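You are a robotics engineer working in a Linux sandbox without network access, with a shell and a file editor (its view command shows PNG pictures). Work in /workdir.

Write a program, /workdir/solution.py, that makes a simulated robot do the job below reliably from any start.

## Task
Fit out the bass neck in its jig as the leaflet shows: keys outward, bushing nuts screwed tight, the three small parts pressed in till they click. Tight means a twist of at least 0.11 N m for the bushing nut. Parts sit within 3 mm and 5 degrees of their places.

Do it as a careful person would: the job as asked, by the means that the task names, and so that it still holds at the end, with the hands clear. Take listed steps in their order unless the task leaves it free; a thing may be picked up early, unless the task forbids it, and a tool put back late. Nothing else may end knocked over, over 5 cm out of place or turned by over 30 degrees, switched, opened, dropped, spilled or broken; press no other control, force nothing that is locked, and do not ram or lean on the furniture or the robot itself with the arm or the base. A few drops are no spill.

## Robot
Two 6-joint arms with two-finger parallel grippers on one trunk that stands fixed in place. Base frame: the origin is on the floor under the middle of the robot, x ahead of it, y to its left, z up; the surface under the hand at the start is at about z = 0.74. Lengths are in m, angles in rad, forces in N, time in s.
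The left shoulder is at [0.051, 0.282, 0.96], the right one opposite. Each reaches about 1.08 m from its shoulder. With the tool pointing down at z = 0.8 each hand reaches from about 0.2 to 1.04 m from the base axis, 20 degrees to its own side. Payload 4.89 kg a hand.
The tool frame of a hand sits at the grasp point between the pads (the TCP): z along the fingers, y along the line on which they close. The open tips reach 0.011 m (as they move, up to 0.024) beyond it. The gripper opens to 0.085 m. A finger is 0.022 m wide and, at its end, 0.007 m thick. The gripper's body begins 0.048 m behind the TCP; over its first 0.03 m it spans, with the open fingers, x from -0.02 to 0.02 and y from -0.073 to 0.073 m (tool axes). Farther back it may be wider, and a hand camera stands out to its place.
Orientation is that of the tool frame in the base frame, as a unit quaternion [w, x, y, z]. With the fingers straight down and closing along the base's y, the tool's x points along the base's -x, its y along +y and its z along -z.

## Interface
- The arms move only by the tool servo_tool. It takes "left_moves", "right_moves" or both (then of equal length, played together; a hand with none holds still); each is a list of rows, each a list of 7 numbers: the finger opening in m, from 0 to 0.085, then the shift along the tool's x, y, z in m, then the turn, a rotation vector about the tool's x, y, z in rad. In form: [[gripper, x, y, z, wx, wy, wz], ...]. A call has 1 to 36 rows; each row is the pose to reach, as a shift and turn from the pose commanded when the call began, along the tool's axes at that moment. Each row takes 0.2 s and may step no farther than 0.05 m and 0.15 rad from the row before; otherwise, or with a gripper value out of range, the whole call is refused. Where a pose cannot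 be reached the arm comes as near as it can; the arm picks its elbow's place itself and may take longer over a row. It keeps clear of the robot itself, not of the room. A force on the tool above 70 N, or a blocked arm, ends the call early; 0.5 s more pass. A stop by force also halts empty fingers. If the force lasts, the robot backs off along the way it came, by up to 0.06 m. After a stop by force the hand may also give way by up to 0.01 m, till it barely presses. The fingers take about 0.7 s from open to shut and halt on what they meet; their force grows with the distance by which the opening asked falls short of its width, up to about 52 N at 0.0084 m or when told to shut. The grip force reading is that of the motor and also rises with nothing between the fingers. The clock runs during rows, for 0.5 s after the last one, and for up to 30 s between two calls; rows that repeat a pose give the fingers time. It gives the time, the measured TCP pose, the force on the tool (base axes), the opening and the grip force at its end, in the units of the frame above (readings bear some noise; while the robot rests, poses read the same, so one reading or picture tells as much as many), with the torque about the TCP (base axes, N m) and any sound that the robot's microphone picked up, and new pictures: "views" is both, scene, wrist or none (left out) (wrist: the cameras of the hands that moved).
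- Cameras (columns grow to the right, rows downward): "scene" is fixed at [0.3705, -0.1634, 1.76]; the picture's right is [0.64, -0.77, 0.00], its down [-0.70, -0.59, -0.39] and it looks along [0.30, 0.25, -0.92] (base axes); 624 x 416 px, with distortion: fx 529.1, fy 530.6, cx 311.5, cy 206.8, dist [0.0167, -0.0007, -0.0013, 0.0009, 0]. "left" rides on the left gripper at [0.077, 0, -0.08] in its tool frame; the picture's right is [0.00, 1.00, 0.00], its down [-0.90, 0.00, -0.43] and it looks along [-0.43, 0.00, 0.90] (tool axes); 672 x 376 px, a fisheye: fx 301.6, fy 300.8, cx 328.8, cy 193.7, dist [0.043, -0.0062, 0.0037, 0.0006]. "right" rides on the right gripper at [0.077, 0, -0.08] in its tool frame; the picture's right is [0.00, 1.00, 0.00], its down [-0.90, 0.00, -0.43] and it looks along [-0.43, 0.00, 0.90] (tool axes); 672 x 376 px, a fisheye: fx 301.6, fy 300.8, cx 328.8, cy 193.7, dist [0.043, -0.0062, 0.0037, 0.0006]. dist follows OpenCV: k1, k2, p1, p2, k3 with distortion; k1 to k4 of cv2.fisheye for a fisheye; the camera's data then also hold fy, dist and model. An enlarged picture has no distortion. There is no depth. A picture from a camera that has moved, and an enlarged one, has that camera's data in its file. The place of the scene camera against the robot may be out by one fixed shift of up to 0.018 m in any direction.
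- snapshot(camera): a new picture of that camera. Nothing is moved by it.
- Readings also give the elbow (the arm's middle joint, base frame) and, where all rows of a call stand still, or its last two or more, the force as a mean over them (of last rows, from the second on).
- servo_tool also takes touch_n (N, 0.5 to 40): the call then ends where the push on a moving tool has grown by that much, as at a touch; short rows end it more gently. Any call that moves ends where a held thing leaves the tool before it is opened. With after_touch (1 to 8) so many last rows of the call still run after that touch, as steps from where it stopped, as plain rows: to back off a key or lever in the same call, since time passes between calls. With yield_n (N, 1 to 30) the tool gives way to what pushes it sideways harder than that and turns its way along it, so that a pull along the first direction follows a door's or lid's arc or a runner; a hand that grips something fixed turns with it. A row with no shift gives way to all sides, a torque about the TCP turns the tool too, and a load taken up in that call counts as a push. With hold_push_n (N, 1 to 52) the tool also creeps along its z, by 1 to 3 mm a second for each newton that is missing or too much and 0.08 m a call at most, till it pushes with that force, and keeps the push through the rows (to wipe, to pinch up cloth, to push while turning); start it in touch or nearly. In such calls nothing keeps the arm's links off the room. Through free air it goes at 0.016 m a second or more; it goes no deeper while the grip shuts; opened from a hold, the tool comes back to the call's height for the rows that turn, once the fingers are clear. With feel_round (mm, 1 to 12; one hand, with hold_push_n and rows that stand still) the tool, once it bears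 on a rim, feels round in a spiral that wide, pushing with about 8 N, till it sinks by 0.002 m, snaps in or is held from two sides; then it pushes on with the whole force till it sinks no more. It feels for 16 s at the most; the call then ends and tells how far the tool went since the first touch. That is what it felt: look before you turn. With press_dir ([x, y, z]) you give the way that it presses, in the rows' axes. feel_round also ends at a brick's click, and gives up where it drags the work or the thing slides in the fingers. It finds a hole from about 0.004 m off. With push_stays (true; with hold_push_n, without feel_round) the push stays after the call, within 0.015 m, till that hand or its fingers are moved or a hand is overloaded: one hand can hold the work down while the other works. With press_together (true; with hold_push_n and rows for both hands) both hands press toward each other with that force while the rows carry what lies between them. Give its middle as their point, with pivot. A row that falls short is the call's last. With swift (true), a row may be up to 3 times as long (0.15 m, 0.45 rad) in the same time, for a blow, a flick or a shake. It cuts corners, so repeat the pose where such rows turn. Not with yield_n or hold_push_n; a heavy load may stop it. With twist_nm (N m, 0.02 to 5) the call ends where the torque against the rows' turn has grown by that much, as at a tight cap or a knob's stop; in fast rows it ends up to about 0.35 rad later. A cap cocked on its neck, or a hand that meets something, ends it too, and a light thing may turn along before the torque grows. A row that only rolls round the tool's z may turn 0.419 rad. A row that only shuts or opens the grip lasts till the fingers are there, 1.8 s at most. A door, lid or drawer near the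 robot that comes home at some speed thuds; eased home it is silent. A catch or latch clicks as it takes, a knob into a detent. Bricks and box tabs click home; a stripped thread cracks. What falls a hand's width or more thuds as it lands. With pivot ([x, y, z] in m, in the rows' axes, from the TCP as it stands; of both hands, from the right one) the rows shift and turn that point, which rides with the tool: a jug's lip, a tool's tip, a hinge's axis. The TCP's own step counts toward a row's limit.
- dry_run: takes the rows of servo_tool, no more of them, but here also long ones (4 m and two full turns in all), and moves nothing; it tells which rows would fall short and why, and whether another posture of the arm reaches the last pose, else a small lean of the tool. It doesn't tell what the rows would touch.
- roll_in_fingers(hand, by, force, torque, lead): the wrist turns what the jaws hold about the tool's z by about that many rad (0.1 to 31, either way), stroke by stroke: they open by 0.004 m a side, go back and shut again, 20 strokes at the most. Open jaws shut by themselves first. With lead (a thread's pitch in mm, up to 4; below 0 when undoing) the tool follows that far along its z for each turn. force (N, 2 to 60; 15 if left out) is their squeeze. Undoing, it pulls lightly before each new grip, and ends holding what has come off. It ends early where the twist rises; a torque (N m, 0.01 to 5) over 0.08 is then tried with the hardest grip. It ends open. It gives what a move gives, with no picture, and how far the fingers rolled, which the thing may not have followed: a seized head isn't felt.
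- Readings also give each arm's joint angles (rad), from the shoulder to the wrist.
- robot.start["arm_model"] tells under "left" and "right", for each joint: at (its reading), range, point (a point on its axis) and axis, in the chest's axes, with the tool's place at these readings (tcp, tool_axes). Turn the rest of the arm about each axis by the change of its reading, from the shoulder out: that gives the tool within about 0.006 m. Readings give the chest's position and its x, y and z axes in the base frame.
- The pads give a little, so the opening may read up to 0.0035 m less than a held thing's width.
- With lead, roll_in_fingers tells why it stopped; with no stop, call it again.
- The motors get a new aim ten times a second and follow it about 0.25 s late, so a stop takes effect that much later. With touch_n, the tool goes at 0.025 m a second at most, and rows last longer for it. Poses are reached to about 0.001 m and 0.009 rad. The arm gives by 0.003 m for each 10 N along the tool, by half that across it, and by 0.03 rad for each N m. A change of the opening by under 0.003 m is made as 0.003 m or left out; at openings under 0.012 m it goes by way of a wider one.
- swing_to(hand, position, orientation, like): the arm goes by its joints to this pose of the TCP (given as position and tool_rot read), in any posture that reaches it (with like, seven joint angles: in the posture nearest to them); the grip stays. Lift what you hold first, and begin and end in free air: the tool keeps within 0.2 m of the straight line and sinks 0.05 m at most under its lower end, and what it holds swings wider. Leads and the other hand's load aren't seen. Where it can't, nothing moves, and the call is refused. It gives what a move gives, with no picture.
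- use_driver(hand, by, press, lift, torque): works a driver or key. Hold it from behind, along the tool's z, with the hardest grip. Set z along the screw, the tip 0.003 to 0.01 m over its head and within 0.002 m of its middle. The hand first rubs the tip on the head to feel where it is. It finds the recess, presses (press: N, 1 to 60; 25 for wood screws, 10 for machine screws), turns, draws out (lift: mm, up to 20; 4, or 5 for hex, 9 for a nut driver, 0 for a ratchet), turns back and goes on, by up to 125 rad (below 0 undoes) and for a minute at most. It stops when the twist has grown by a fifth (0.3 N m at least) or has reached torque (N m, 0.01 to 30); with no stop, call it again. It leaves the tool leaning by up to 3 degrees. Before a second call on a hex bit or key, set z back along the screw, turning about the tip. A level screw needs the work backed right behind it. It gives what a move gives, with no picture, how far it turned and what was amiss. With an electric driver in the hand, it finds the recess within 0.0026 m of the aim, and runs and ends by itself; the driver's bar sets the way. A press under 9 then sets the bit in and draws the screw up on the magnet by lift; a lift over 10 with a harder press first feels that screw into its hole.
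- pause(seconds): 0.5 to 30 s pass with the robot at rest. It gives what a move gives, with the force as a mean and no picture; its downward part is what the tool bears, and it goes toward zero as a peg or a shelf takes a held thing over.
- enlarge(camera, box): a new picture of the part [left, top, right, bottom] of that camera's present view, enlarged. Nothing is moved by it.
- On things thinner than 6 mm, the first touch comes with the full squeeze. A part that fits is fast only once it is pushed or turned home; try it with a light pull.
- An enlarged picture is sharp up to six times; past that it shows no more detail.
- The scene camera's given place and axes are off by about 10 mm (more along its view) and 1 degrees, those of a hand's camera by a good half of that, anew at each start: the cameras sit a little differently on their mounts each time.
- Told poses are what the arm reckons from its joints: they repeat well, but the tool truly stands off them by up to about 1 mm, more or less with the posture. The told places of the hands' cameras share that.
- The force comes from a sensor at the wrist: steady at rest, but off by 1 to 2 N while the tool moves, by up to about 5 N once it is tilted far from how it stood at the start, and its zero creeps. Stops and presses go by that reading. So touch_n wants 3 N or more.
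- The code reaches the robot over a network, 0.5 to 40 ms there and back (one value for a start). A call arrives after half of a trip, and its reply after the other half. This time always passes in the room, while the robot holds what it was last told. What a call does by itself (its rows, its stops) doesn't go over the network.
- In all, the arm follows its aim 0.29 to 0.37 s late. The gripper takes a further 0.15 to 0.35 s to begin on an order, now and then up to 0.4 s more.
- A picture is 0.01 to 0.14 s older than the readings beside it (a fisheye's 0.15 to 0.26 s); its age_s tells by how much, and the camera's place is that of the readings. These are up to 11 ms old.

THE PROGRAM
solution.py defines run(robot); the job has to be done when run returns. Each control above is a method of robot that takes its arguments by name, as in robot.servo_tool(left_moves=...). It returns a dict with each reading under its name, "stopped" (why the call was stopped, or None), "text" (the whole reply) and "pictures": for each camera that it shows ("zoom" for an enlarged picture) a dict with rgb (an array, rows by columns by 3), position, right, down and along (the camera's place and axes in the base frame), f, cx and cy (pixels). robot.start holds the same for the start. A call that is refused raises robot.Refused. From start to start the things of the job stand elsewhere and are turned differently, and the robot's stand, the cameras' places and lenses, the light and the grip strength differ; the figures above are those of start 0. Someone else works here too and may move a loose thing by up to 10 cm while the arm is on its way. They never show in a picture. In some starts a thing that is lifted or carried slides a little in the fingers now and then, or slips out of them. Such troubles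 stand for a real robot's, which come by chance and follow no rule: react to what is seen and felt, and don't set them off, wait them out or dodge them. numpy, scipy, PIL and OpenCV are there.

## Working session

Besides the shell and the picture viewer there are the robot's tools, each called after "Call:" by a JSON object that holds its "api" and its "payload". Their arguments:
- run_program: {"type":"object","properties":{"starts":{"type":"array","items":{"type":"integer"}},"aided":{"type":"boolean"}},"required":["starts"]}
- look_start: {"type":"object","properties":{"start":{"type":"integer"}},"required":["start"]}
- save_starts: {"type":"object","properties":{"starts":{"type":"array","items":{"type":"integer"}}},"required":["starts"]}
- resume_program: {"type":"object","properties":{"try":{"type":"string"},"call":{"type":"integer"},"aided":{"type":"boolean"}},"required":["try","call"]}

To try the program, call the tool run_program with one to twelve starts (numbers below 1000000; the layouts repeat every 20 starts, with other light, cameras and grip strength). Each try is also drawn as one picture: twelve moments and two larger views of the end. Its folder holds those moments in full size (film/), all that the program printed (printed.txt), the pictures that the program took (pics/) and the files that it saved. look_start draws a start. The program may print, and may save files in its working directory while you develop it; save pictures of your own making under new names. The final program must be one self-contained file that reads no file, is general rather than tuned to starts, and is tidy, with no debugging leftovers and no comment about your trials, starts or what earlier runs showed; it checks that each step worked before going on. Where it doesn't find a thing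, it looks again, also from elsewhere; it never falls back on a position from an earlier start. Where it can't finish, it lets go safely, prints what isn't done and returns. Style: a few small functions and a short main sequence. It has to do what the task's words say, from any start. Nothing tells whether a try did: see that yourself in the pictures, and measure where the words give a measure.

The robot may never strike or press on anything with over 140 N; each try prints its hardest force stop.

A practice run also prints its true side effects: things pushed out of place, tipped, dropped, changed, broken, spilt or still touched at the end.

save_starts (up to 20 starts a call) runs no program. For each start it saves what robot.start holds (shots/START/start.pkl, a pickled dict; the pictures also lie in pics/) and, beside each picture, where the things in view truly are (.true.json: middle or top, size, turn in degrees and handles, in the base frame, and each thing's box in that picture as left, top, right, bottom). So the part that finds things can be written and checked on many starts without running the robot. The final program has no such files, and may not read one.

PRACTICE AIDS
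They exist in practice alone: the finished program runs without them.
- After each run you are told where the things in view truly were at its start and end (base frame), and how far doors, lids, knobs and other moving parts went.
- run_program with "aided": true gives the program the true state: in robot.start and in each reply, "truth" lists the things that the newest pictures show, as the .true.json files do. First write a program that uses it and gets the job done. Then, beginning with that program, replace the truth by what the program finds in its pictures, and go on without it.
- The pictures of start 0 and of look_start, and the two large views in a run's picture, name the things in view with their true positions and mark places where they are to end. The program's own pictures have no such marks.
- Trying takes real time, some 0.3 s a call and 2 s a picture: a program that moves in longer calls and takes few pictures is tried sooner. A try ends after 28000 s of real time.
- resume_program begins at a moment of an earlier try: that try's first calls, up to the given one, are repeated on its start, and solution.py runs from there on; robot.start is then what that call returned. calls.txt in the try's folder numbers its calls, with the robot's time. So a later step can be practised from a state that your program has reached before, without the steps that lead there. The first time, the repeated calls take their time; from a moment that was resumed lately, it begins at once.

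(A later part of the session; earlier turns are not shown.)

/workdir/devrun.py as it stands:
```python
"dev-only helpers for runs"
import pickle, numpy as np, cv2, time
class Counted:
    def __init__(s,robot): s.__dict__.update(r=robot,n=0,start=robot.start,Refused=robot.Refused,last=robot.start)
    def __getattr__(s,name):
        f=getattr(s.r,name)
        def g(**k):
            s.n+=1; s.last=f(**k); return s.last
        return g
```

```bash
cd /workdir && ls && wc -l src/*.py && cat mk.sh build.py dev_common.py
```

```text
__pycache__
build.py
dev_a.py
dev_b.py
dev_c.py
dev_collect.py
dev_common.py
dev_d.py
dev_e.py
dev_f.py
dev_g.py
dev_h.py
dev_i.py
dev_j.py
dev_tail.py
devlib.py
devrun.py
dv.py
ed.py
eng.py
exd.py
fp.py
ld0.py
mk.sh
montage.py
mot.py
pics
pr.sh
prog.py
runs
shots
solution.py
src
start0
stats.py
t1.py
t10.py
t11.py
t12.py
t13.py
t14.py
t15.py
t16.py
t17.py
t18.py
t19.py
t2.py
t20.py
t21.py
t22.py
t23.py
t24.py
t25.py
t26.py
t27.py
t28.py
t29.py
t3.py
t30.py
t31.py
t32.py
t33.py
t34.py
t35.py
t36.py
t37.py
t38.py
t39.py
t4.py
t40.py
t41.py
t42.py
t43.py
t44.py
t45.py
t46.py
t47.py
t5.py
t5b.py
t6.py
t7.py
t8.py
t9.py
tmp
   97 src/a_geometry.py
  185 src/b_shapes.py
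  192 src/c_vision.py
  207 src/d_hand.py
   88 src/e_jig.py
  235 src/f_bench.py
  241 src/g_survey.py
  249 src/h_handle.py
  311 src/i_fit.py
 1805 total
#!/bin/bash
# usage: mk.sh "args of dev_run"
cd /workdir; printf 'exec(open("/workdir/dev_common.py").read())\ndef run(robot): dev_run(robot,%s)\n' "$1" > dev_tail.py; python3 build.py dev_tail.py; python3 -c "import prog"
import glob,sys
src=''.join(open(f).read() for f in sorted(glob.glob('/workdir/src/[a-y]_*.py'))).rstrip()+'\n'
open('/workdir/prog.py','w').write(src)
if len(sys.argv)>1:
    if sys.argv[1]=='final': out=''.join(l for l in src.splitlines(True) if not l.rstrip().endswith('#D'))
    else: out=src+'\n\n'+open(sys.argv[1]).read()
    open('/workdir/solution.py','w').write(out)
import sys, pickle, time, json, os; sys.path.insert(0,'/workdir')
from devrun import Counted
from dv import sheet, draw, cut
cv2.setNumThreads(1)
KINDS={k.name:k for k in (JIG,BOARD,NECK,*PARTS)}
COUNT=[0]; STOP=[None]
class Enough(Exception): pass
def checkpoint(b):
    n=b.hands[0].robot.n; k=COUNT[0]; COUNT[0]+=1
    pickle.dump(dict(n=n,ground=b.ground,lost_at=b.lost_at,start=START[0],hands=[{k:v for k,v in h.__dict__.items() if k not in('robot','load','reply')}|dict(reply={k:v for k,v in h.reply.items() if k not in('pictures','truth')}) for h in b.hands],
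        things=[(t.kind.name,t.T,t.step and LEAFLET.index(t.step),t.hand and b.hands.index(t.hand),t.grip,t.done) for t in b.things]),open(f'state{k:02d}.pkl','wb'))
    print(f'== state {k} at call {n}, real {time.time()-T0:.0f} s, cpu {time.process_time():.0f} s, sim {b.hands[0].robot.last.get("time_s")}',flush=True)
    if STOP[0] is not None and (not to_do(b) or LEAFLET.index(to_do(b)[0])>=STOP[0]): raise Enough
def load_state(robot,path):
    d=pickle.load(open(f'/workdir/runs/{path}.pkl','rb')); b=Bench.__new__(Bench); b.hands=[]; robot.start=START[0]=d['start']; robot.n=d['n']
    for q in d['hands']:
        h=Hand.__new__(Hand); h.__dict__.update(q); h.robot=robot; h.load=None; b.hands.append(h)
    b.things=[Thing(KINDS[t[0]],t[1],None if t[2] is None else LEAFLET[t[2]],None if t[3] is None else b.hands[t[3]],t[4],t[5] if len(t)>5 else t[2] is not None) for t in d['things']]
    b.failed_at=[]; b.vain_searches=0; b.ground,b.lost_at,b.refused=d['ground'],d['lost_at'],robot.Refused
    return b
START=[None]; T0=time.time(); PATIENCE=2
def snap(name,views,items,others=()):
    for v in views: cv2.imwrite(f'd{v.n:03d}_{name}.jpg',draw(v,items,others=others)[...,::-1])
LOG=open('log.txt','w'); _print=print
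def log(*a,**k): _print('   ',*a,**k,file=LOG,flush=True)
def print(*a,**k):
    k.pop('flush',0); _print(*a,**k,file=LOG,flush=True)
    if not str(a[0]).startswith(('--','==')): _print(*a,**k,flush=True)
REC=[]
_look=Hand.look
def _rec(self,target,span):
    if len(REC)>480: raise Enough
    v=_look(self,target,span); v.side=self.side
    cv2.imwrite(f'v{len(REC):03d}.png',v.rgb[...,::-1],[cv2.IMWRITE_PNG_COMPRESSION,1])
    REC.append(dict(f=v.f,centre=v.centre,told_tool=v.told_tool,on_tool=v.on_tool,width=self.width,world=self.world,mount=self.mount,side=self.side,target=np.array(target),span=span,call=self.robot.n,
        truth=self.robot.last.get('truth')))
    v.n=len(REC)-1; pickle.dump(REC,open('views.pkl','wb')); return v
Hand.look=_rec
def only_put(bench,step):
    nut=bench.used_for(step) or insert(bench,step); inspect(bench,nut); nut.done=True
# practice only: let a load fall on its way, to try the recovery
FAULTS={}; CARRIES={}
_carry=carry
def carry(bench,hand,goal):
    name=hand.load.thing.kind.name; CARRIES[name]=k=CARRIES.get(name,0)+1
    share=FAULTS.get(name,{}).get(k)
    if share is None: return _carry(bench,hand,goal)
    G=goal@inv(hand.load.held); bench.park(bench.hands[hand is bench.hands[0]])
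    if share>0:
        a,b=hand.coordinates(hand.T),hand.coordinates(G); c=a+(b-a)*share; M=pose(c[:3],rot(c[3:6])@rot(c[6]*Z)@DOWN)
        lift=bench.headroom(hand); hand.skim(raised(M,max(0,lift(M))),lift)
    keep,load=hand.opening,hand.load; hand.load=None; hand.grip(load.width+.014); hand.grip(keep); hand.load=load
    print(f'PRACTICE DROP of {name} at',mm(hand.T[:3,3]))
    raise Trouble(f'the {name} has slipped out')
def dev_run(robot,resume=None,roll=(5,6,7,8),stop=None,faults=None):
    robot=Counted(robot); STOP[0]=stop
    key=round(float(robot.start['left_position'][0]),4)
    if callable(faults): faults=faults(np.random.default_rng(int(key*1e4)))
    FAULTS.update(faults or {})
    for k,s in enumerate(LEAFLET):
        if s.kind is NUT and k not in roll: s.do=only_put
    try:
        if isinstance(resume,list):
            def off(p):
                q=pickle.load(open(f'/workdir/runs/{p}.pkl','rb'))['hands'][0]['reply']
                return sum(norm(np.subtract(q[k],robot.start[k])) for k in ('left_position','right_position'))
            resume=min(resume,key=off); print('-- resumed',resume,off(resume))
        if resume: b=load_state(robot,resume); ok=True
        else:
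            START[0]={k:v for k,v in robot.start.items() if k!='truth'}
            b=Bench(robot); ok=attempt(b,take_stock) or attempt(b,take_stock); checkpoint(b)
        if ok: work(b)
    except Enough: pass
    attempt(b,withdraw)
    print('RESULT left:',[LEAFLET.index(s) for s in to_do(b)],f'real {time.time()-T0:.0f} s')
```

```bash
cd /workdir && cat src/a_geometry.py src/b_shapes.py
```

```text
"""Fit out a bass neck in its jig, in the order of the leaflet.

Things are found by fitting the edges of their solid models to pictures from the hand cameras.
A pose is a 4 x 4 matrix in metres; the models are drawn in millimetres.
"""
from dataclasses import dataclass
from functools import lru_cache
from itertools import islice, product

import cv2
import numpy as np
from numpy.linalg import inv, norm
from scipy import fft
from scipy.ndimage import gaussian_filter, grey_opening, maximum_filter
from scipy.optimize import least_squares
from scipy.spatial import ConvexHull
from scipy.spatial.transform import Rotation

MM = 1e-3
TABLE = 0.74
X, Y, Z = np.eye(3)
DOWN = np.diag([-1.0, 1.0, -1.0])


class Trouble(Exception):
    """A step has not gone as it should."""
def log(*a, **k): print('   ', *a, **k)  #D
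def snap(*a, **k): pass  #D
def checkpoint(*a, **k): pass  #D
def mm(v): return (np.asarray(v) * 1e3).round(1)  #D
def pp(T): return f"{mm(T[:3, 3])} yaw {np.degrees(yaw_of(T)):.1f} tilt {np.degrees(tilt_of(T)):.1f}"  #D


# ---------------------------------------------------------------- poses

def rot(vector):
    return Rotation.from_rotvec(vector).as_matrix()


def rotvec(R):
    return Rotation.from_matrix(R[:3, :3]).as_rotvec()


def pose(p=(0, 0, 0), R=np.eye(3)):
    T = np.eye(4)
    T[:3, :3], T[:3, 3] = R, p
    return T


def apply(T, points):
    return np.asarray(points) @ T[:3, :3].T + T[:3, 3]


def raised(T, height):
    return pose(height * Z) @ T


def turned(T, point, vector):
    return pose(point, rot(vector)) @ pose(-point) @ T


def wrap(angle):
    return (angle + np.pi) % (2 * np.pi) - np.pi


def bearing(vector):
    return np.arctan2(vector[1], vector[0])


def yaw_of(T):
    return np.arctan2(T[1, 0] - T[0, 1], T[0, 0] + T[1, 1])


def levelled(T, height=TABLE):
    return pose([*T[:2, 3], height], rot(yaw_of(T) * Z))


def swing(a, b):
    """The shortest rotation vector that takes the unit vector a to b."""
    axis = np.cross(a, b)
    return np.arctan2(norm(axis), a @ b) * (axis / norm(axis) if norm(axis) > 1e-9 else X)


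def tilt_of(T):
    return np.arccos(np.clip(T[2, 2], -1, 1))


def gap(A, B):
    """The distance and the angle between two poses."""
    return norm(A[:3, 3] - B[:3, 3]), norm(rotvec(inv(A) @ B))


def tool_pose(p, yaw=0.0, pitch=0.0):
    """Fingers down and the camera behind them as seen along yaw; pitch swings the fingers ahead."""
    return pose(p, rot(yaw * Z) @ rot(-pitch * Y) @ DOWN)


# ---------------------------------------------------------------- models

def ring(radius, at=(0, 0), corners=24, phase=0.0):
    a = (np.arange(corners) + phase) * 2 * np.pi / corners
    return radius * np.c_[np.cos(a), np.sin(a)] + at


def rect(x0, x1, y0, y1):
    return np.array([[x0, y0], [x1, y0], [x1, y1], [x0, y1]], float)


def mirrored(half):
    return np.r_[half, np.array(half)[::-1] * [1, -1]]


def level(outline, z):
    return np.c_[outline, np.full(len(outline), z)]


def prism(outline, z0, z1):
    return np.r_[level(outline, z0), level(outline, z1)]


def box(x0, x1, y0, y1, z0, z1):
    return prism(rect(x0, x1, y0, y1), z0, z1)


def lathe(*profile):
    return np.concatenate([level(ring(radius), z) for radius, z in profile])


def rounded_box(a, b, height, radius):
    steps = np.linspace(0, np.pi / 2, 4)
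    ball = [[np.cos(u) * np.cos(w), np.cos(u) * np.sin(w), np.sin(u)] for u in steps for w in steps]
    corner = radius * (np.array(ball) - 1) + [a, b, height / 2]
    return np.concatenate([corner * signs for signs in product((1, -1), repeat=3)]) + height / 2 * Z


def hull_edges(points):
    """Ends, the two face normals and the sharpness of every edge of a convex solid."""
    hull = ConvexHull(points)
    for i, (corners, neighbours) in enumerate(zip(hull.simplices, hull.neighbors)):
        for k, j in enumerate(neighbours):
            m, n = hull.equations[i, :3], hull.equations[j, :3]
            if j > i and m @ n < 0.9999:
                yield points[corners[k - 1]], points[corners[k - 2]], m, n, m @ n < 0.8


class Shape:
    """Convex solids, marks (outline, face normal) on them, and blocks that only hide and collide."""

    def __init__(self, solids=(), marks=(), blocks=(), pitch=1.3):
        self.points = np.concatenate([*solids, *blocks]) * MM
        self.middle = (self.points.min(0) + self.points.max(0)) / 2
        self.radius = norm(self.points - self.middle, axis=1).max()
        self.planes = [np.unique(ConvexHull(p).equations.round(5), axis=0) * [1, 1, 1, MM]
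                       for p in [*solids, *blocks]]
        self.balls = [(p.mean(0) * MM, norm(p - p.mean(0), axis=1).max() * MM) for p in [*solids, *blocks]]
        lines = [edge for solid in solids for edge in hull_edges(solid)]
        lines += [(a, b, n, n, True) for loop, n in marks for a, b in zip(loop, np.roll(loop, -1, 0))]
        samples = []
        for a, b, m, n, sharp in lines:
            count = int(np.ceil(norm(b - a) / pitch))
            samples += [[*(a + (b - a) * (i + 0.5) / count) * MM, *(b - a) / count * MM, *m, *n, sharp]
                        for i in range(count)]
        self.samples = np.reshape(samples, (-1, 13))
        self.cloud = np.r_[self.points, self.samples[:, :3]]

    def hides(self, points, eye):
        """Which points the shape hides from the eye, all in its own frame."""
        rays = (eye - points) / norm(eye - points, axis=1)[:, None]
        hidden = np.zeros(len(points), bool)
        for planes, (centre, radius) in zip(self.planes, self.balls):
            near = ~hidden & ((rays @ (eye - centre)) ** 2 > norm(eye - centre) ** 2 - radius ** 2)
            if near.any():
                rate = planes[:, :3] @ rays[near].T + 1e-12
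                cross = -(planes[:, :3] @ points[near].T + planes[:, 3:] + 0.1 * MM) / rate
                hidden[near] = (cross * (rate < 0)).max(0) < np.where(rate > 0, cross, 9).min(0)
        return hidden

    def edges(self, eye):
        """Middles and spans of the pieces of edge that the eye sees."""
        s = self.samples
        first, second = (np.sum((eye - s[:, :3]) * s[:, k:k + 3], 1) > 0 for k in (6, 9))
        s = s[np.where(s[:, 12] > 0, first | second, first ^ second)]
        s = s[~self.hides(s[:, :3], eye)]
        return s[:, :3], s[:, 3:6]

    def distance(self, points, lift=1.0):
        """About how far each point lies outside; with lift, height over a top face counts more."""
        return np.min([((points @ p[:, :3].T + p[:, 3]) * np.where(p[:, 2] > 0.95, lift, 1)).max(1)
                       for p in self.planes], axis=0)


POSTS = [(-26, 25), (-26, -25), (26, 25), (26, -25)]


def jig_shape():
    pockets = [rect(x - 13.55, x + 13.55, y - 13.55, y + 13.55) for x, y in POSTS]
    plate = rect(-62.7, 62.1, -92, 92)
    marks = [(level(o, z), Z) for o in [*pockets, plate] for z in (18, 24)]
    marks += [(level(rect(62.1, 440, -40, 40), 12), Z)]
    blocks = [prism(plate, 0, 18), box(62, 440, -40, 40, 0, 12), box(390, 430, -38, 38, 12, 32),
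              box(390, 430, -38, -29.5, 32, 44), box(390, 430, 29.5, 38, 32, 44)]
    blocks += [box(a, b, -92, 92, 18, 24) for a, b in ((-62.7, -39.55), (-12.45, 12.45), (39.55, 62.1))]
    blocks += [box(-62.7, 62.1, a, b, 18, 24) for a, b in ((-92, -38.55), (-11.45, 11.45), (38.55, 92))]
    return Shape([], marks, blocks, pitch=3)


def neck_shape():
    paddle = np.array([(66, 33.5), (56, 37.3), (46, 38.8), (16, 38.8), (-19, 40.5), (-34, 39.5), (-46, 36.5),
                       (-56, 31), (-60.3, 23.5), (-60.6, 15), (-51, -23), (-46, -32), (-39, -36.8), (-24, -39),
                       (46, -38.8), (56, -37.3), (66, -33.5)])
    throat = mirrored([(66, 33.5), (76, 27.5), (86, 23.3), (99.3, 21)])
    shaft = mirrored([(112, 21.5), (442, 28)])
    frets = 112 + 508 * (1 - 2 ** (-np.arange(18) / 12))
    dots = [((frets[n - 1] + frets[n]) / 2, y)
            for n, y in ((3, 0), (5, 0), (7, 0), (9, 0), (12, 11), (12, -11), (15, 0))]
    face = [np.r_[throat[3::-1], paddle[1:-1], throat[:3:-1]], ring(2.85, (52, 0)), rect(72.5, 89.5, -3.75, 3.75)]
    face += [ring(7.45, at) for at in POSTS]
    inlays = [ring(3, at, 12) for at in dots] + [rect(x - 0.8, x + 0.8, -21, 21) for x in frets[1:]]
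    marks = [(level(o, 14.3), Z) for o in face] + [(level(o, 24.7), Z) for o in inlays]
    marks += [(level(o, -0.1), -Z) for o in face] + [(level(shaft * [1, 1.03], 15), -Z)]
    solids = [prism(shaft, 20.5, 24.4), box(99.5, 105, -21.4, 21.4, 17.5, 20.4)]
    back = np.r_[prism(shaft, 15, 20.5), level(shaft * [1, 0.85], 6), level(shaft * [1, 0.45], 0)]
    blocks = [prism(paddle, 0, 14.2), prism(throat * [1, 0.9], 0, 14.2), box(99.3, 112, -21.4, 21.4, 0, 17.4),
              back, box(380, 442, -26, 26, 0, 20.5)]
    return Shape(solids, marks, blocks, pitch=2)


def head_shape():
    key = mirrored([(30.3, 3), (33, 7.6), (38, 11.1), (44, 13.4), (50, 14.2), (54.5, 13), (57.5, 8.6), (58.8, 3)])
    shaft, boss = (lathe((r, a), (r, b))[:, [0, 2, 1]] + 7 * Z for r, a, b in ((2.3, 18.3, 30.3), (3.2, 13, 18.3)))
    return Shape([rounded_box(13, 13, 14, 1.5), lathe((6.85, 14), (6.85, 17.6), (4.75, 20.2)),
                  lathe((4.75, 20.2), (4.75, 51), (3.5, 53)), prism(key[:, ::-1], 6.8, 8.7), shaft, boss],
                 [(level(rect(-12.3, 12.3, -12.3, 12.3), 13.9), Z)])


def nut_shape():
    solids = [lathe((6.85, 0), (6.85, 4.6)), lathe((10.95, 4.6), (10.95, 5.5)),
              prism(ring(9.25, corners=6, phase=0.5), 5.5, 15.4)]
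    return Shape(solids, [(level(ring(5.2), 15.4), Z), (level(ring(5.2), 0), -Z)])


def string_nut_shape():
    notches = [(y - 1.2, y + 1.2) for y in (-16.5, -5.5, 5.5, 16.5)]
    marks = [(level(rect(-3, 3, a, b), 11), Z) for a, b in notches]
    marks += [(level(rect(a, b, 9.3, 11), 3 * s)[:, [2, 0, 1]], s * X) for a, b in notches for s in (1, -1)]
    return Shape([rounded_box(3, 21.4, 11, 0.5)], marks)


def cover_shape():
    outline = mirrored([(16.2, 11), (3.6, 10.9), (-2.9, 9.8), (-9.4, 8.5), (-13.9, 6.6), (-16.9, 3.7), (-18, 0.8)])
    return Shape([prism(outline, 5, 7.6), box(-7.7, 7.7, -3.1, 3.1, 0, 5)], [(level(outline * [0.96, 0.935], 8), Z)])


def retainer_shape():
    return Shape([lathe((1.5, 0), (2.35, 1), (2.35, 8)), lathe((5.95, 8), (5.95, 11)),
                  lathe((5.95, 11), (7.95, 12), (7.95, 18.3), (7.2, 19))])


def board_shape():
    pegs = [lathe((3.9, 12), (3.9, 19)) + [x, y, 0] for x, y in product((-26, 26), (-68, -20))]
    rails = [box(-15, 15, y, y + 3, 12, 15) for y in (63.5, 73.5)] + [box(x, x + 4, 21, 31, 12, 18) for x in (11, 33)]
    holes = [(level(outline, 12), Z) for outline in (rect(15, 33, 22, 30), ring(2.8, (-30, 26), 12))]
    return Shape([box(-52, 52, -92, 92, 0, 12), *pegs, *rails], holes, pitch=2.5)


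def tip_reach(opening):
    """How far the fingertips stand out beyond the TCP."""
    return np.interp(opening, [0, 0.02, 0.04, 0.06, 0.075, 0.085], [24.0, 24.2, 22.3, 18.9, 14.6, 10.9]) * MM


@lru_cache
def hand_shape(opening_mm, whole=False):
    """The fingers, which the hand's camera sees, or the whole hand."""
    g, e = opening_mm / 2, tip_reach(opening_mm * MM) / MM
    finger = [box(-11, 11, g, g + 7, e - 39, e), box(-8, 8, g + 7, g + 13.5, e - 39, e - 6),
              np.r_[level(rect(-14, 14, g, g + 31), e - 39), prism(rect(-19, 19, 6, 63 + g / 4), -92, -68)]]
    palm = np.r_[level(rect(-20, 20, -25, 25), -47), level(rect(-24, 24, -42, 42), -80)]
    body = [lathe((30, -80), (38, -95), (44, -260)),
            box(-54, -28, -18, 18, -135, -83), box(38, 101, -24, 24, -122, -77)]
    return Shape([palm, *finger] + [p * [1, -1, 1] for p in finger] + body * whole, pitch=6)
```

```bash
cd /workdir && cat src/c_vision.py src/d_hand.py
```

```text
# ---------------------------------------------------------------- pictures

BINS = 8
CAMERA = pose([0.077, 0, -0.08], np.array([[0, -0.9026, -0.4305], [1, 0, 0], [0, -0.4305, 0.9026]]))


class View:
    """An enlarged picture with its camera, and what stands in the way in it."""

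    def __init__(self, picture, hand):
        self.rgb, self.f, self.centre = picture["rgb"], picture["f"], np.array([picture["cx"], picture["cy"]])
        axes = rot(rotvec(np.array([picture["right"], picture["down"], picture["along"]]).T))
        self.told_tool, self.on_tool = hand.told, inv(hand.told) @ pose(picture["position"], axes)
        self.fingers = hand_shape(round(hand.width / MM))
        self.place(hand.world, hand.mount)

    def place(self, world, mount):
        """Puts the camera where the corrections for its arm and for its mount say."""
        self.tool = world @ self.told_tool
        self.T = self.tool @ pose(self.on_tool[:3, 3] + mount[:3], rot(mount[3:]) @ self.on_tool[:3, :3])

    @property
    @lru_cache(12)
    def image(self):
        return cv2.GaussianBlur(np.sqrt(self.rgb.astype(np.float32) + 10), (0, 0), 0.8)

    @property
    def eye(self):
        return self.T[:3, 3]

    def project(self, points):
        local = (np.asarray(points) - self.eye) @ self.T[:3, :3]
        return self.centre + self.f * local[..., :2] / np.maximum(local[..., 2:], 1e-3)

    def shows(self, points, margin=4):
        pixels = self.project(points)
        return np.all((pixels > margin) & (pixels < np.array(self.rgb.shape[1::-1]) - margin), axis=-1)

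    def sample(self, image, points):
        pixels = self.project(points).astype(np.float32)
        return cv2.remap(image, pixels[..., 0], pixels[..., 1], cv2.INTER_LINEAR)

    def free(self, points, others=()):
        """Which points are in the picture and hidden neither by the hand nor by the others."""
        free = self.shows(points)
        for shape, T in [(self.fingers, self.tool), *others]:
            free &= ~shape.hides(apply(inv(T), points), apply(inv(T), self.eye))
        return free

    def outline(self, shape, T, others=()):
        """The visible edge points of a shape at T, with their pixels, normals and lengths in pixels."""
        points, spans = shape.edges(apply(inv(T), self.eye))
        free = self.free(apply(T, points), others)
        points, spans = points[free], spans[free]
        pixels = self.project(apply(T, points))
        along = self.project(apply(T, points + spans)) - pixels
        length = norm(along, axis=1) + 1e-9
        return points, pixels, along[:, ::-1] * [1, -1] / length[:, None], length

    def nearest_edges(self, pixels, normals, reach):
        """The offset along each normal to the likeliest edge within reach, and its contrast."""
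        if not len(pixels):
            return np.zeros(0), np.zeros(0)
        steps = np.arange(-reach - 1.5, reach + 1.6, 0.5)
        profile = 0
        for side in (-1, 0, 1):
            grid = (pixels + side * normals[:, ::-1] * [1, -1])[:, None] + normals[:, None] * steps[:, None]
            profile += cv2.remap(self.image, grid.astype(np.float32), None, cv2.INTER_LINEAR,
                                 borderMode=cv2.BORDER_REPLICATE) / 3
        slope = norm(profile[:, 4:] - profile[:, :-4], axis=2)
        before, here, after, steps = slope[:, :-2], slope[:, 1:-1], slope[:, 2:], steps[3:-3]
        merit = ((here > before) & (here >= after)) * np.sqrt(here.clip(0, 1.5)) * np.exp(-0.85 * (steps / reach) ** 2)
        best = np.arange(len(pixels)), merit.argmax(1)
        bend = np.minimum(before[best] - 2 * here[best] + after[best], -1e-6)
        found = merit[best] > 0
        return (steps[best[1]] + 0.25 * (before[best] - after[best]) / bend) * found, here[best] * found

    def matches(self, shape, T, reach, others=()):
        """Model points, the pixels where their edges were found, their normals and weights."""
        points, pixels, normals, length = self.outline(shape, T, others)
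        offset, contrast = self.nearest_edges(pixels, normals, reach)
        weight = np.sqrt((contrast / 0.6).clip(0, 1) * (length / 3).clip(0, 1))
        return points, pixels + normals * offset[:, None], normals, weight

    def misfit(self, T, points, pixels, normals):
        return np.sum((self.project(apply(T, points)) - pixels) * normals, 1)

    def slopes(self, points, normals):
        """How the offset along each normal grows with a shift of its point."""
        local = (points - self.eye) @ self.T[:3, :3]
        inward = -np.sum(normals * local[:, :2], 1) / local[:, 2]
        return self.f / local[:, 2:] * np.c_[normals, inward] @ self.T[:3, :3].T

    def pixels_per_mm(self, point):
        return self.f * MM / norm(point - self.eye)

    @lru_cache(8)
    def field(self, shrink):
        """How much more of an edge there is at each pixel than round about it: a map for each direction, stacked."""
        image = cv2.resize(self.image, None, fx=1 / shrink, fy=1 / shrink, interpolation=cv2.INTER_AREA)
        du, dv = (cv2.Sobel(image, -1, k, 1 - k, scale=0.25) for k in (1, 0))
        uu, uv, vv = (np.einsum("ijk,ijk->ij", a, b) for a, b in ((du, du), (du, dv), (dv, dv)))
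        angle, strength = np.arctan2(2 * uv, uu - vv), (uu + vv) / (uu + vv + 0.25)
        maps = []
        for k in range(BINS):
            edge = strength * np.exp(5 * (np.cos(angle - 2 * np.pi * k / BINS) - 1)).astype(np.float32)
            edge = cv2.GaussianBlur(cv2.dilate(edge, np.ones((3, 3))), (0, 0), 0.8)
            maps.append((100 * (edge - 0.7 * cv2.blur(edge, (21, 21)))).round().astype(np.int8))
        return np.concatenate(maps)

    def scores(self, shape, T, shifts, others=()):
        """The millimetres of the shape's edges that the view bears out at each shift, and their whole length."""
        points, pixels, normals, length = self.outline(shape, T, others)
        scale = self.pixels_per_mm(apply(T, shape.middle))
        shrink = max(1, round(scale / 2))
        field, pixels = self.field(shrink), (pixels + 0.5) / shrink - 0.5
        if not len(points):
            return np.zeros(len(shifts)), 0
        pixels[:, 1] += np.round(np.arctan2(normals[:, 1], normals[:, 0]) / np.pi * BINS) % BINS * len(field) / BINS
        u, v = (np.float32(np.c_[self.slopes(apply(T, points), np.eye(2)[[k] * len(points)]) / shrink, pixels[:, k]])
                @ np.float32(np.c_[shifts, np.ones(len(shifts))]).T for k in (0, 1))
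        return np.float32(length / scale) @ cv2.remap(field, u, v, cv2.INTER_NEAREST) / 100, length.sum() / scale


def square(half, pitch):
    ticks = np.arange(-half, half + pitch / 2, pitch)
    return level(list(product(ticks, ticks)), 0)


def ranked(entries):
    return sorted(entries, key=lambda entry: -entry[0])


def scan(views, shape, poses, shifts, others=()):
    """Each pose at the best of the shifts, with its score; the best first."""
    found = []
    for T in poses:
        seen, whole = (sum(terms) for terms in zip(*(view.scores(shape, T, shifts, others) for view in views)))
        found.append((seen.max() / (whole + 10), pose(shifts[seen.argmax()]) @ T))
    return ranked(found)


def climb(views, shape, T, stride, sizes, others=()):
    """The score and the pose that strides in height, roll, pitch and yaw lead to from T."""
    for size in sizes:
        moves = size * np.multiply(list(product((0, -1, 1), repeat=4)), stride)
        poses = [raised(turned(T, apply(T, shape.middle), T[:3, :3] @ move[1:]), move[0]) for move in moves]
        score, T = scan(views, shape, poses, square(size * stride[0], size * stride[0] / 5), others)[0]
    return score, T


LYING = np.array([20 * MM, 20 * MM, 0.01 * MM, 1e-4, 1e-4, 1])
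RESTING = np.array([20 * MM, 20 * MM, 0.7 * MM, 0.04, 0.04, 1])
AFLOAT = np.array([20 * MM, 20 * MM, 10 * MM, 0.01, 0.01, 0.1])
ASLANT = np.array([20 * MM, 20 * MM, 20 * MM, 0.2, 0.2, 1])


def refine(views, shape, T, slack=LYING, reaches=(3, 2, 1.2, 0.7, 0.4), others=(), frame=None):
    """The pose near T that fits the views best. Slack is how far it may shift and turn along
    the axes of frame; reaches, in millimetres, how far off an edge may lie in each round."""
    frame = pose(apply(T, shape.middle)) if frame is None else frame
    local, change = inv(frame) @ T, np.zeros(6)
    for reach in reaches:
        pixels = [max(2, reach * view.pixels_per_mm(apply(T, shape.middle))) for view in views]
        found = [view.matches(shape, T, wide, others) for view, wide in zip(views, pixels)]
        for _ in range(3):
            rows, errors = [np.diag(1 / slack)], [change / slack]
            for view, wide, (points, targets, normals, weight) in zip(views, pixels, found):
                error = view.misfit(T, points, targets, normals)
                weight = weight / np.hypot(1, 3 * error / wide) * 2 / wide
                slope = view.slopes(apply(T, points), normals) @ frame[:3, :3]
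                lever = apply(inv(frame) @ T, points) - change[:3]
                rows.append(np.c_[slope, np.cross(lever, slope)] * weight[:, None])
                errors.append(error * weight)
            change -= np.linalg.lstsq(np.concatenate(rows), np.concatenate(errors), rcond=None)[0]
            T = frame @ pose(change[:3], rot(change[3:])) @ local
    return T


def evidence(views, shape, T, others=(), reach=0.5):
    """The share of the shape's visible edges that the views bear out, from 0 to 1."""
    seen = total = 0
    for view in views:
        _, pixels, normals, length = view.outline(shape, T, others)
        scale = view.pixels_per_mm(apply(T, shape.middle))
        wide = max(1.5, reach * scale)
        offset, contrast = view.nearest_edges(pixels, normals, wide)
        seen += length @ ((contrast / 0.6).clip(0, 1) * np.exp(-(offset / wide) ** 2)) / scale
        total += length.sum() / scale
    return seen / (total + 10)


# ---------------------------------------------------------------- hands

OPEN = 0.085
CRUISE = TABLE + 0.14


def aim(target, distance, yaw, lean):
    """The tool pose whose camera sees the target clear of the fingers, along yaw, leaning from the vertical."""
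    sight = rot(yaw * Z) @ rot(-lean * Y) @ -Z
    R = tool_pose((0, 0, 0), yaw, lean - 0.22)[:3, :3]
    return pose(target - distance * sight - R @ CAMERA[:3, 3], R)


class Hand:
    """One arm with its gripper and camera. Its poses are in the frame that both hands share."""

    def __init__(self, robot, side):
        self.robot, self.side, self.reply = robot, side, robot.start
        model, turning = robot.start["arm_model"][side], [0, 1, 3, 4, 5, 6]
        chest = pose(robot.start["chest position"], np.array(robot.start["chest axes"]).T)
        self.joints = apply(chest, np.array(model["point"])[turning])
        self.axes = np.array(model["axis"])[turning] @ chest[:3, :3].T
        self.rest_angles = np.array(model["at"])[turning]
        self.rest = chest @ pose(model["tcp"], np.array(model["tool_axes"]).T)
        self.sign = np.sign(self.joints[0, 1])
        self.world, self.mount = np.eye(4), np.zeros(6)
        self.terms = 0.1 * np.eye(6, 7)
        self.learn_offset(robot.start["pictures"][side])
        self.opening, self.commanded, self.load, self.heard = OPEN, self.told, None, ""

    def read(self, name):
        return np.array(self.reply[f"{self.side}_{name}"])

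    @property
    def reading(self):
        return pose(self.read("position"), Rotation.from_quat(self.read("tool_rot")[[1, 2, 3, 0]]).as_matrix())

    def learn_offset(self, picture):
        """Of the camera's told offset from the reading, one part turns with the tool. Notes the other part."""
        T = self.reading
        self.terms = np.r_[self.terms, np.c_[np.eye(3), T[:3, :3], picture["position"] - apply(T, CAMERA[:3, 3])]]
        self.offset = np.linalg.lstsq(self.terms[:, :6], self.terms[:, 6], rcond=None)[0][:3]

    @property
    def told(self):
        return pose(self.offset) @ self.reading

    @property
    def T(self):
        return self.world @ self.told

    @property
    def width(self):
        return float(self.read("grip_width"))

    @property
    def holds(self):
        return self.width > self.opening + 2.5 * MM

    def outward(self, T):
        """The level way from the shoulder to the wrist, with the tool at T."""
        return (T[:3, 3] - 0.26 * T[:3, 2] - self.joints[0]) * [1, 1, 0]

    def heading(self, T):
        """The direction in which the arm stands out to reach T."""
        out = self.outward(T)
        return bearing(out) + self.sign * np.arcsin(min(1, 0.133 / norm(out)))

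    def coordinates(self, T):
        """Position, lean and yaw of T, the yaw counted as the last joint would turn."""
        lean = swing(-Z, T[:3, 2])
        yaw, heading = yaw_of(rot(-lean) @ T[:3, :3] @ DOWN), self.heading(T)
        return np.r_[T[:3, 3], lean, heading + wrap(yaw - heading)]

    def chain(self, angles):
        T, points, axes = np.eye(4), [], []
        for point, axis, R in zip(self.joints, self.axes, rot(self.axes * (angles - self.rest_angles)[:, None])):
            points.append(apply(T, point))
            axes.append(T[:3, :3] @ axis)
            T = T @ pose(point - R @ point, R)
        return T @ self.rest, np.array(points), np.array(axes)

    def reaches(self, T):
        """Tells whether the arm is at ease at T, with its wrist well away from the other arm."""
        heading = self.heading(T)
        q = np.array([-self.sign * heading, 0.4, 1.6, 2.0, 1.57, self.sign * (self.coordinates(T)[6] - heading)])
        for _ in range(20):
            F, points, axes = self.chain(q)
            error = np.r_[T[:3, 3] - F[:3, 3], rotvec(T @ inv(F))]
            if abs(error).max() < 1e-3:
                apart = norm(points[3:, :2] - points[0, :2] * [1, -1], axis=1).min() > 0.38
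                return apart and q[1] > -0.5 and 0.35 < q[2] < 2.78 and 0.4 < q[4] < 2.74 and abs(q[5]) < 2.9
            J = np.c_[np.cross(axes, F[:3, 3] - points), axes].T
            step = J.T @ np.linalg.solve(J @ J.T + 1e-4 * np.eye(6), error)
            q += step / max(1, 2 * abs(step).max())
        return False

    def play(self, path, **options):
        """Runs through the told poses of path; tells whether nothing stopped the hand."""
        while path:
            steps, last = [], self.commanded
            while path and len(steps) < 20:
                shares, change = max(np.divide(gap(last, path[0]), (0.047, 0.145))), inv(last) @ path[0]
                if shares > 1:
                    last = last @ pose(change[:3, 3] / np.ceil(shares), rot(rotvec(change) / np.ceil(shares)))
                else:
                    last, path = path[0], path[1:]
                steps.append(inv(self.commanded) @ last)
            rows = [[float(v) for v in (self.opening, *T[:3, 3], *rotvec(T))] for T in steps]
            self.reply = self.robot.servo_tool(**{f"{self.side}_moves": rows}, views="none", **options)
            self.heard += str(self.reply.get("heard", ""))
            if self.reply.get("heard") or self.reply["stopped"] and "as much as was asked" not in str(self.reply["stopped"]): log("  [", str(self.reply["stopped"])[:150], "| heard", self.reply.get("heard", ""), "]")  #D
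            self.commanded = self.commanded @ steps[-1]
            distance, angle = gap(self.commanded, self.told)
            if self.reply["stopped"] or distance > 3 * MM or angle > 0.03:
                self.commanded = self.told
            if self.load and "left the tool" in str(self.reply["stopped"]):
                raise Trouble(f"the {self.load.thing.kind.name} has slipped out")
            if self.reply["stopped"]:
                return False
        return True

    def path(self, *goals, step=0.035):
        """Told poses that ease from one goal to the next, with the wrist kept off the shoulder."""
        poses, ends = [], [self.commanded, *(inv(self.world) @ goal for goal in goals)]
        for A, B in zip(ends, ends[1:]):
            a, b = self.coordinates(A), self.coordinates(B)
            turn = norm((b - a)[3:6]) + abs(b - a)[6]
            count = int(np.ceil(1.5 * max(norm((b - a)[:3]) / step, turn / 0.14, 0.1)))
            t = np.arange(1, count + 1)[:, None] / count
            least = min(0.3, norm(self.outward(A)), norm(self.outward(B)))
            for c in a + (b - a) * t * t * (3 - 2 * t):
                T = pose(c[:3], rot(c[3:6]) @ rot(c[6] * Z) @ DOWN)
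                poses.append(pose(self.outward(T) * max(0, least / norm(self.outward(T)) - 1)) @ T)
        return poses

    def move(self, *goals, step=0.035, rest=0, **options):
        path = self.path(*goals, step=step)
        return self.play(path + path[-1:] * rest, **options)

    def travel(self, goal, rest=2):
        """Goes to the goal above everything that lies on the bench."""
        here = self.world @ self.commanded
        if gap(here, goal)[0] < 0.03 and gap(here, goal)[1] < 0.2:
            return self.move(goal, rest=rest)
        way = [raised(T, max(0, CRUISE - T[2, 3])) for T in (here, goal)]
        return self.move(*way, goal, rest=rest)

    def skim(self, goal, lift_at):
        """Goes to the goal over one flat hump, no higher than lift_at asks for each pose on the straight way."""
        line = [self.commanded, *self.path(goal)]
        heights = maximum_filter([T[2, 3] + max(0, lift_at(self.world @ T)) for T in line], 3)
        heights = np.minimum(np.maximum.accumulate(heights), np.maximum.accumulate(heights[::-1])[::-1])
        order = np.arange(len(line))
        heights = (heights - 0.015 * abs(order - order[:, None])).max(1)
        way = [raised(T, height - T[2, 3]) for T, height in zip(line, heights)]
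        return self.move(self.world @ way[0]) and self.play(way[1:]) and self.move(goal, rest=2)

    def settle(self, goal, within=0.3 * MM):
        """Goes to the goal; the joints stick and slip, so it takes a few nudges to stand right over it."""
        self.move(goal, step=0.01, rest=2)
        for _ in range(8):
            miss = (goal[:3, 3] - self.T[:3, 3]) * [1, 1, 0]
            if norm(miss) < within:
                break
            self.play([pose(0.6 * miss) @ self.commanded] * 2)

    def rise(self, by, step=0.01, up=Z, **options):
        """Moves up or down from where the hand is aimed; tells whether nothing stopped it."""
        count = int(np.ceil(abs(by) / step + 1e-9))
        return self.play([pose(up * by * (k + 1) / count) @ self.commanded for k in range(count)], **options)

    def touch_down(self, height, step=1.5 * MM, force=4, up=Z):
        """Goes down to a height; tells whether the hand met something on the way."""
        return not self.rise(height - self.T[2, 3], step, up, touch_n=force)

    def push(self, force):
        self.play([self.commanded] * 6, hold_push_n=force)
        self.commanded = self.told

    def roll(self, by, **options):
        """Turns what the fingers hold; tells whether it has come tight."""
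        self.reply = self.robot.roll_in_fingers(hand=self.side, by=by, **options)
        self.opening, self.commanded = self.width, self.told
        log("rolled", self.reply.get("fingers rolled"), self.reply["stopped"], self.reply.get("heard", ""))  #D
        return "rose to the torque" in str(self.reply["stopped"])

    def grip(self, opening):
        self.opening = float(np.clip(opening, 0, OPEN))
        self.play([self.commanded] * 4)

    def look(self, target, span):
        """An enlarged picture that takes in about span metres round the target."""
        lens = self.robot.start["pictures"][self.side]
        sight = apply(inv(self.T @ pose(self.mount[:3]) @ CAMERA), target)
        off = np.arctan2(norm(sight[:2]), sight[2])
        bent = off * (1 + lens["dist"] @ off ** np.array([2, 4, 6, 8]))
        middle = [lens["cx"], lens["cy"]] + lens["f"] * bent * sight[:2] / (norm(sight[:2]) + 1e-9)
        size = np.array(lens["rgb"].shape[1::-1])
        half = np.clip(lens["f"] * np.arctan(span / 2 / norm(sight)), size[0] / 12, size[0] / 3) * np.array([1, 0.5])
        middle = np.clip(middle, half, size - half)
        box = [int(v) for v in (*(middle - half), *(middle + half))]
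        picture = self.robot.enlarge(camera=self.side, box=box)["pictures"]["zoom"]
        self.learn_offset(picture)
        return View(picture, self)
```

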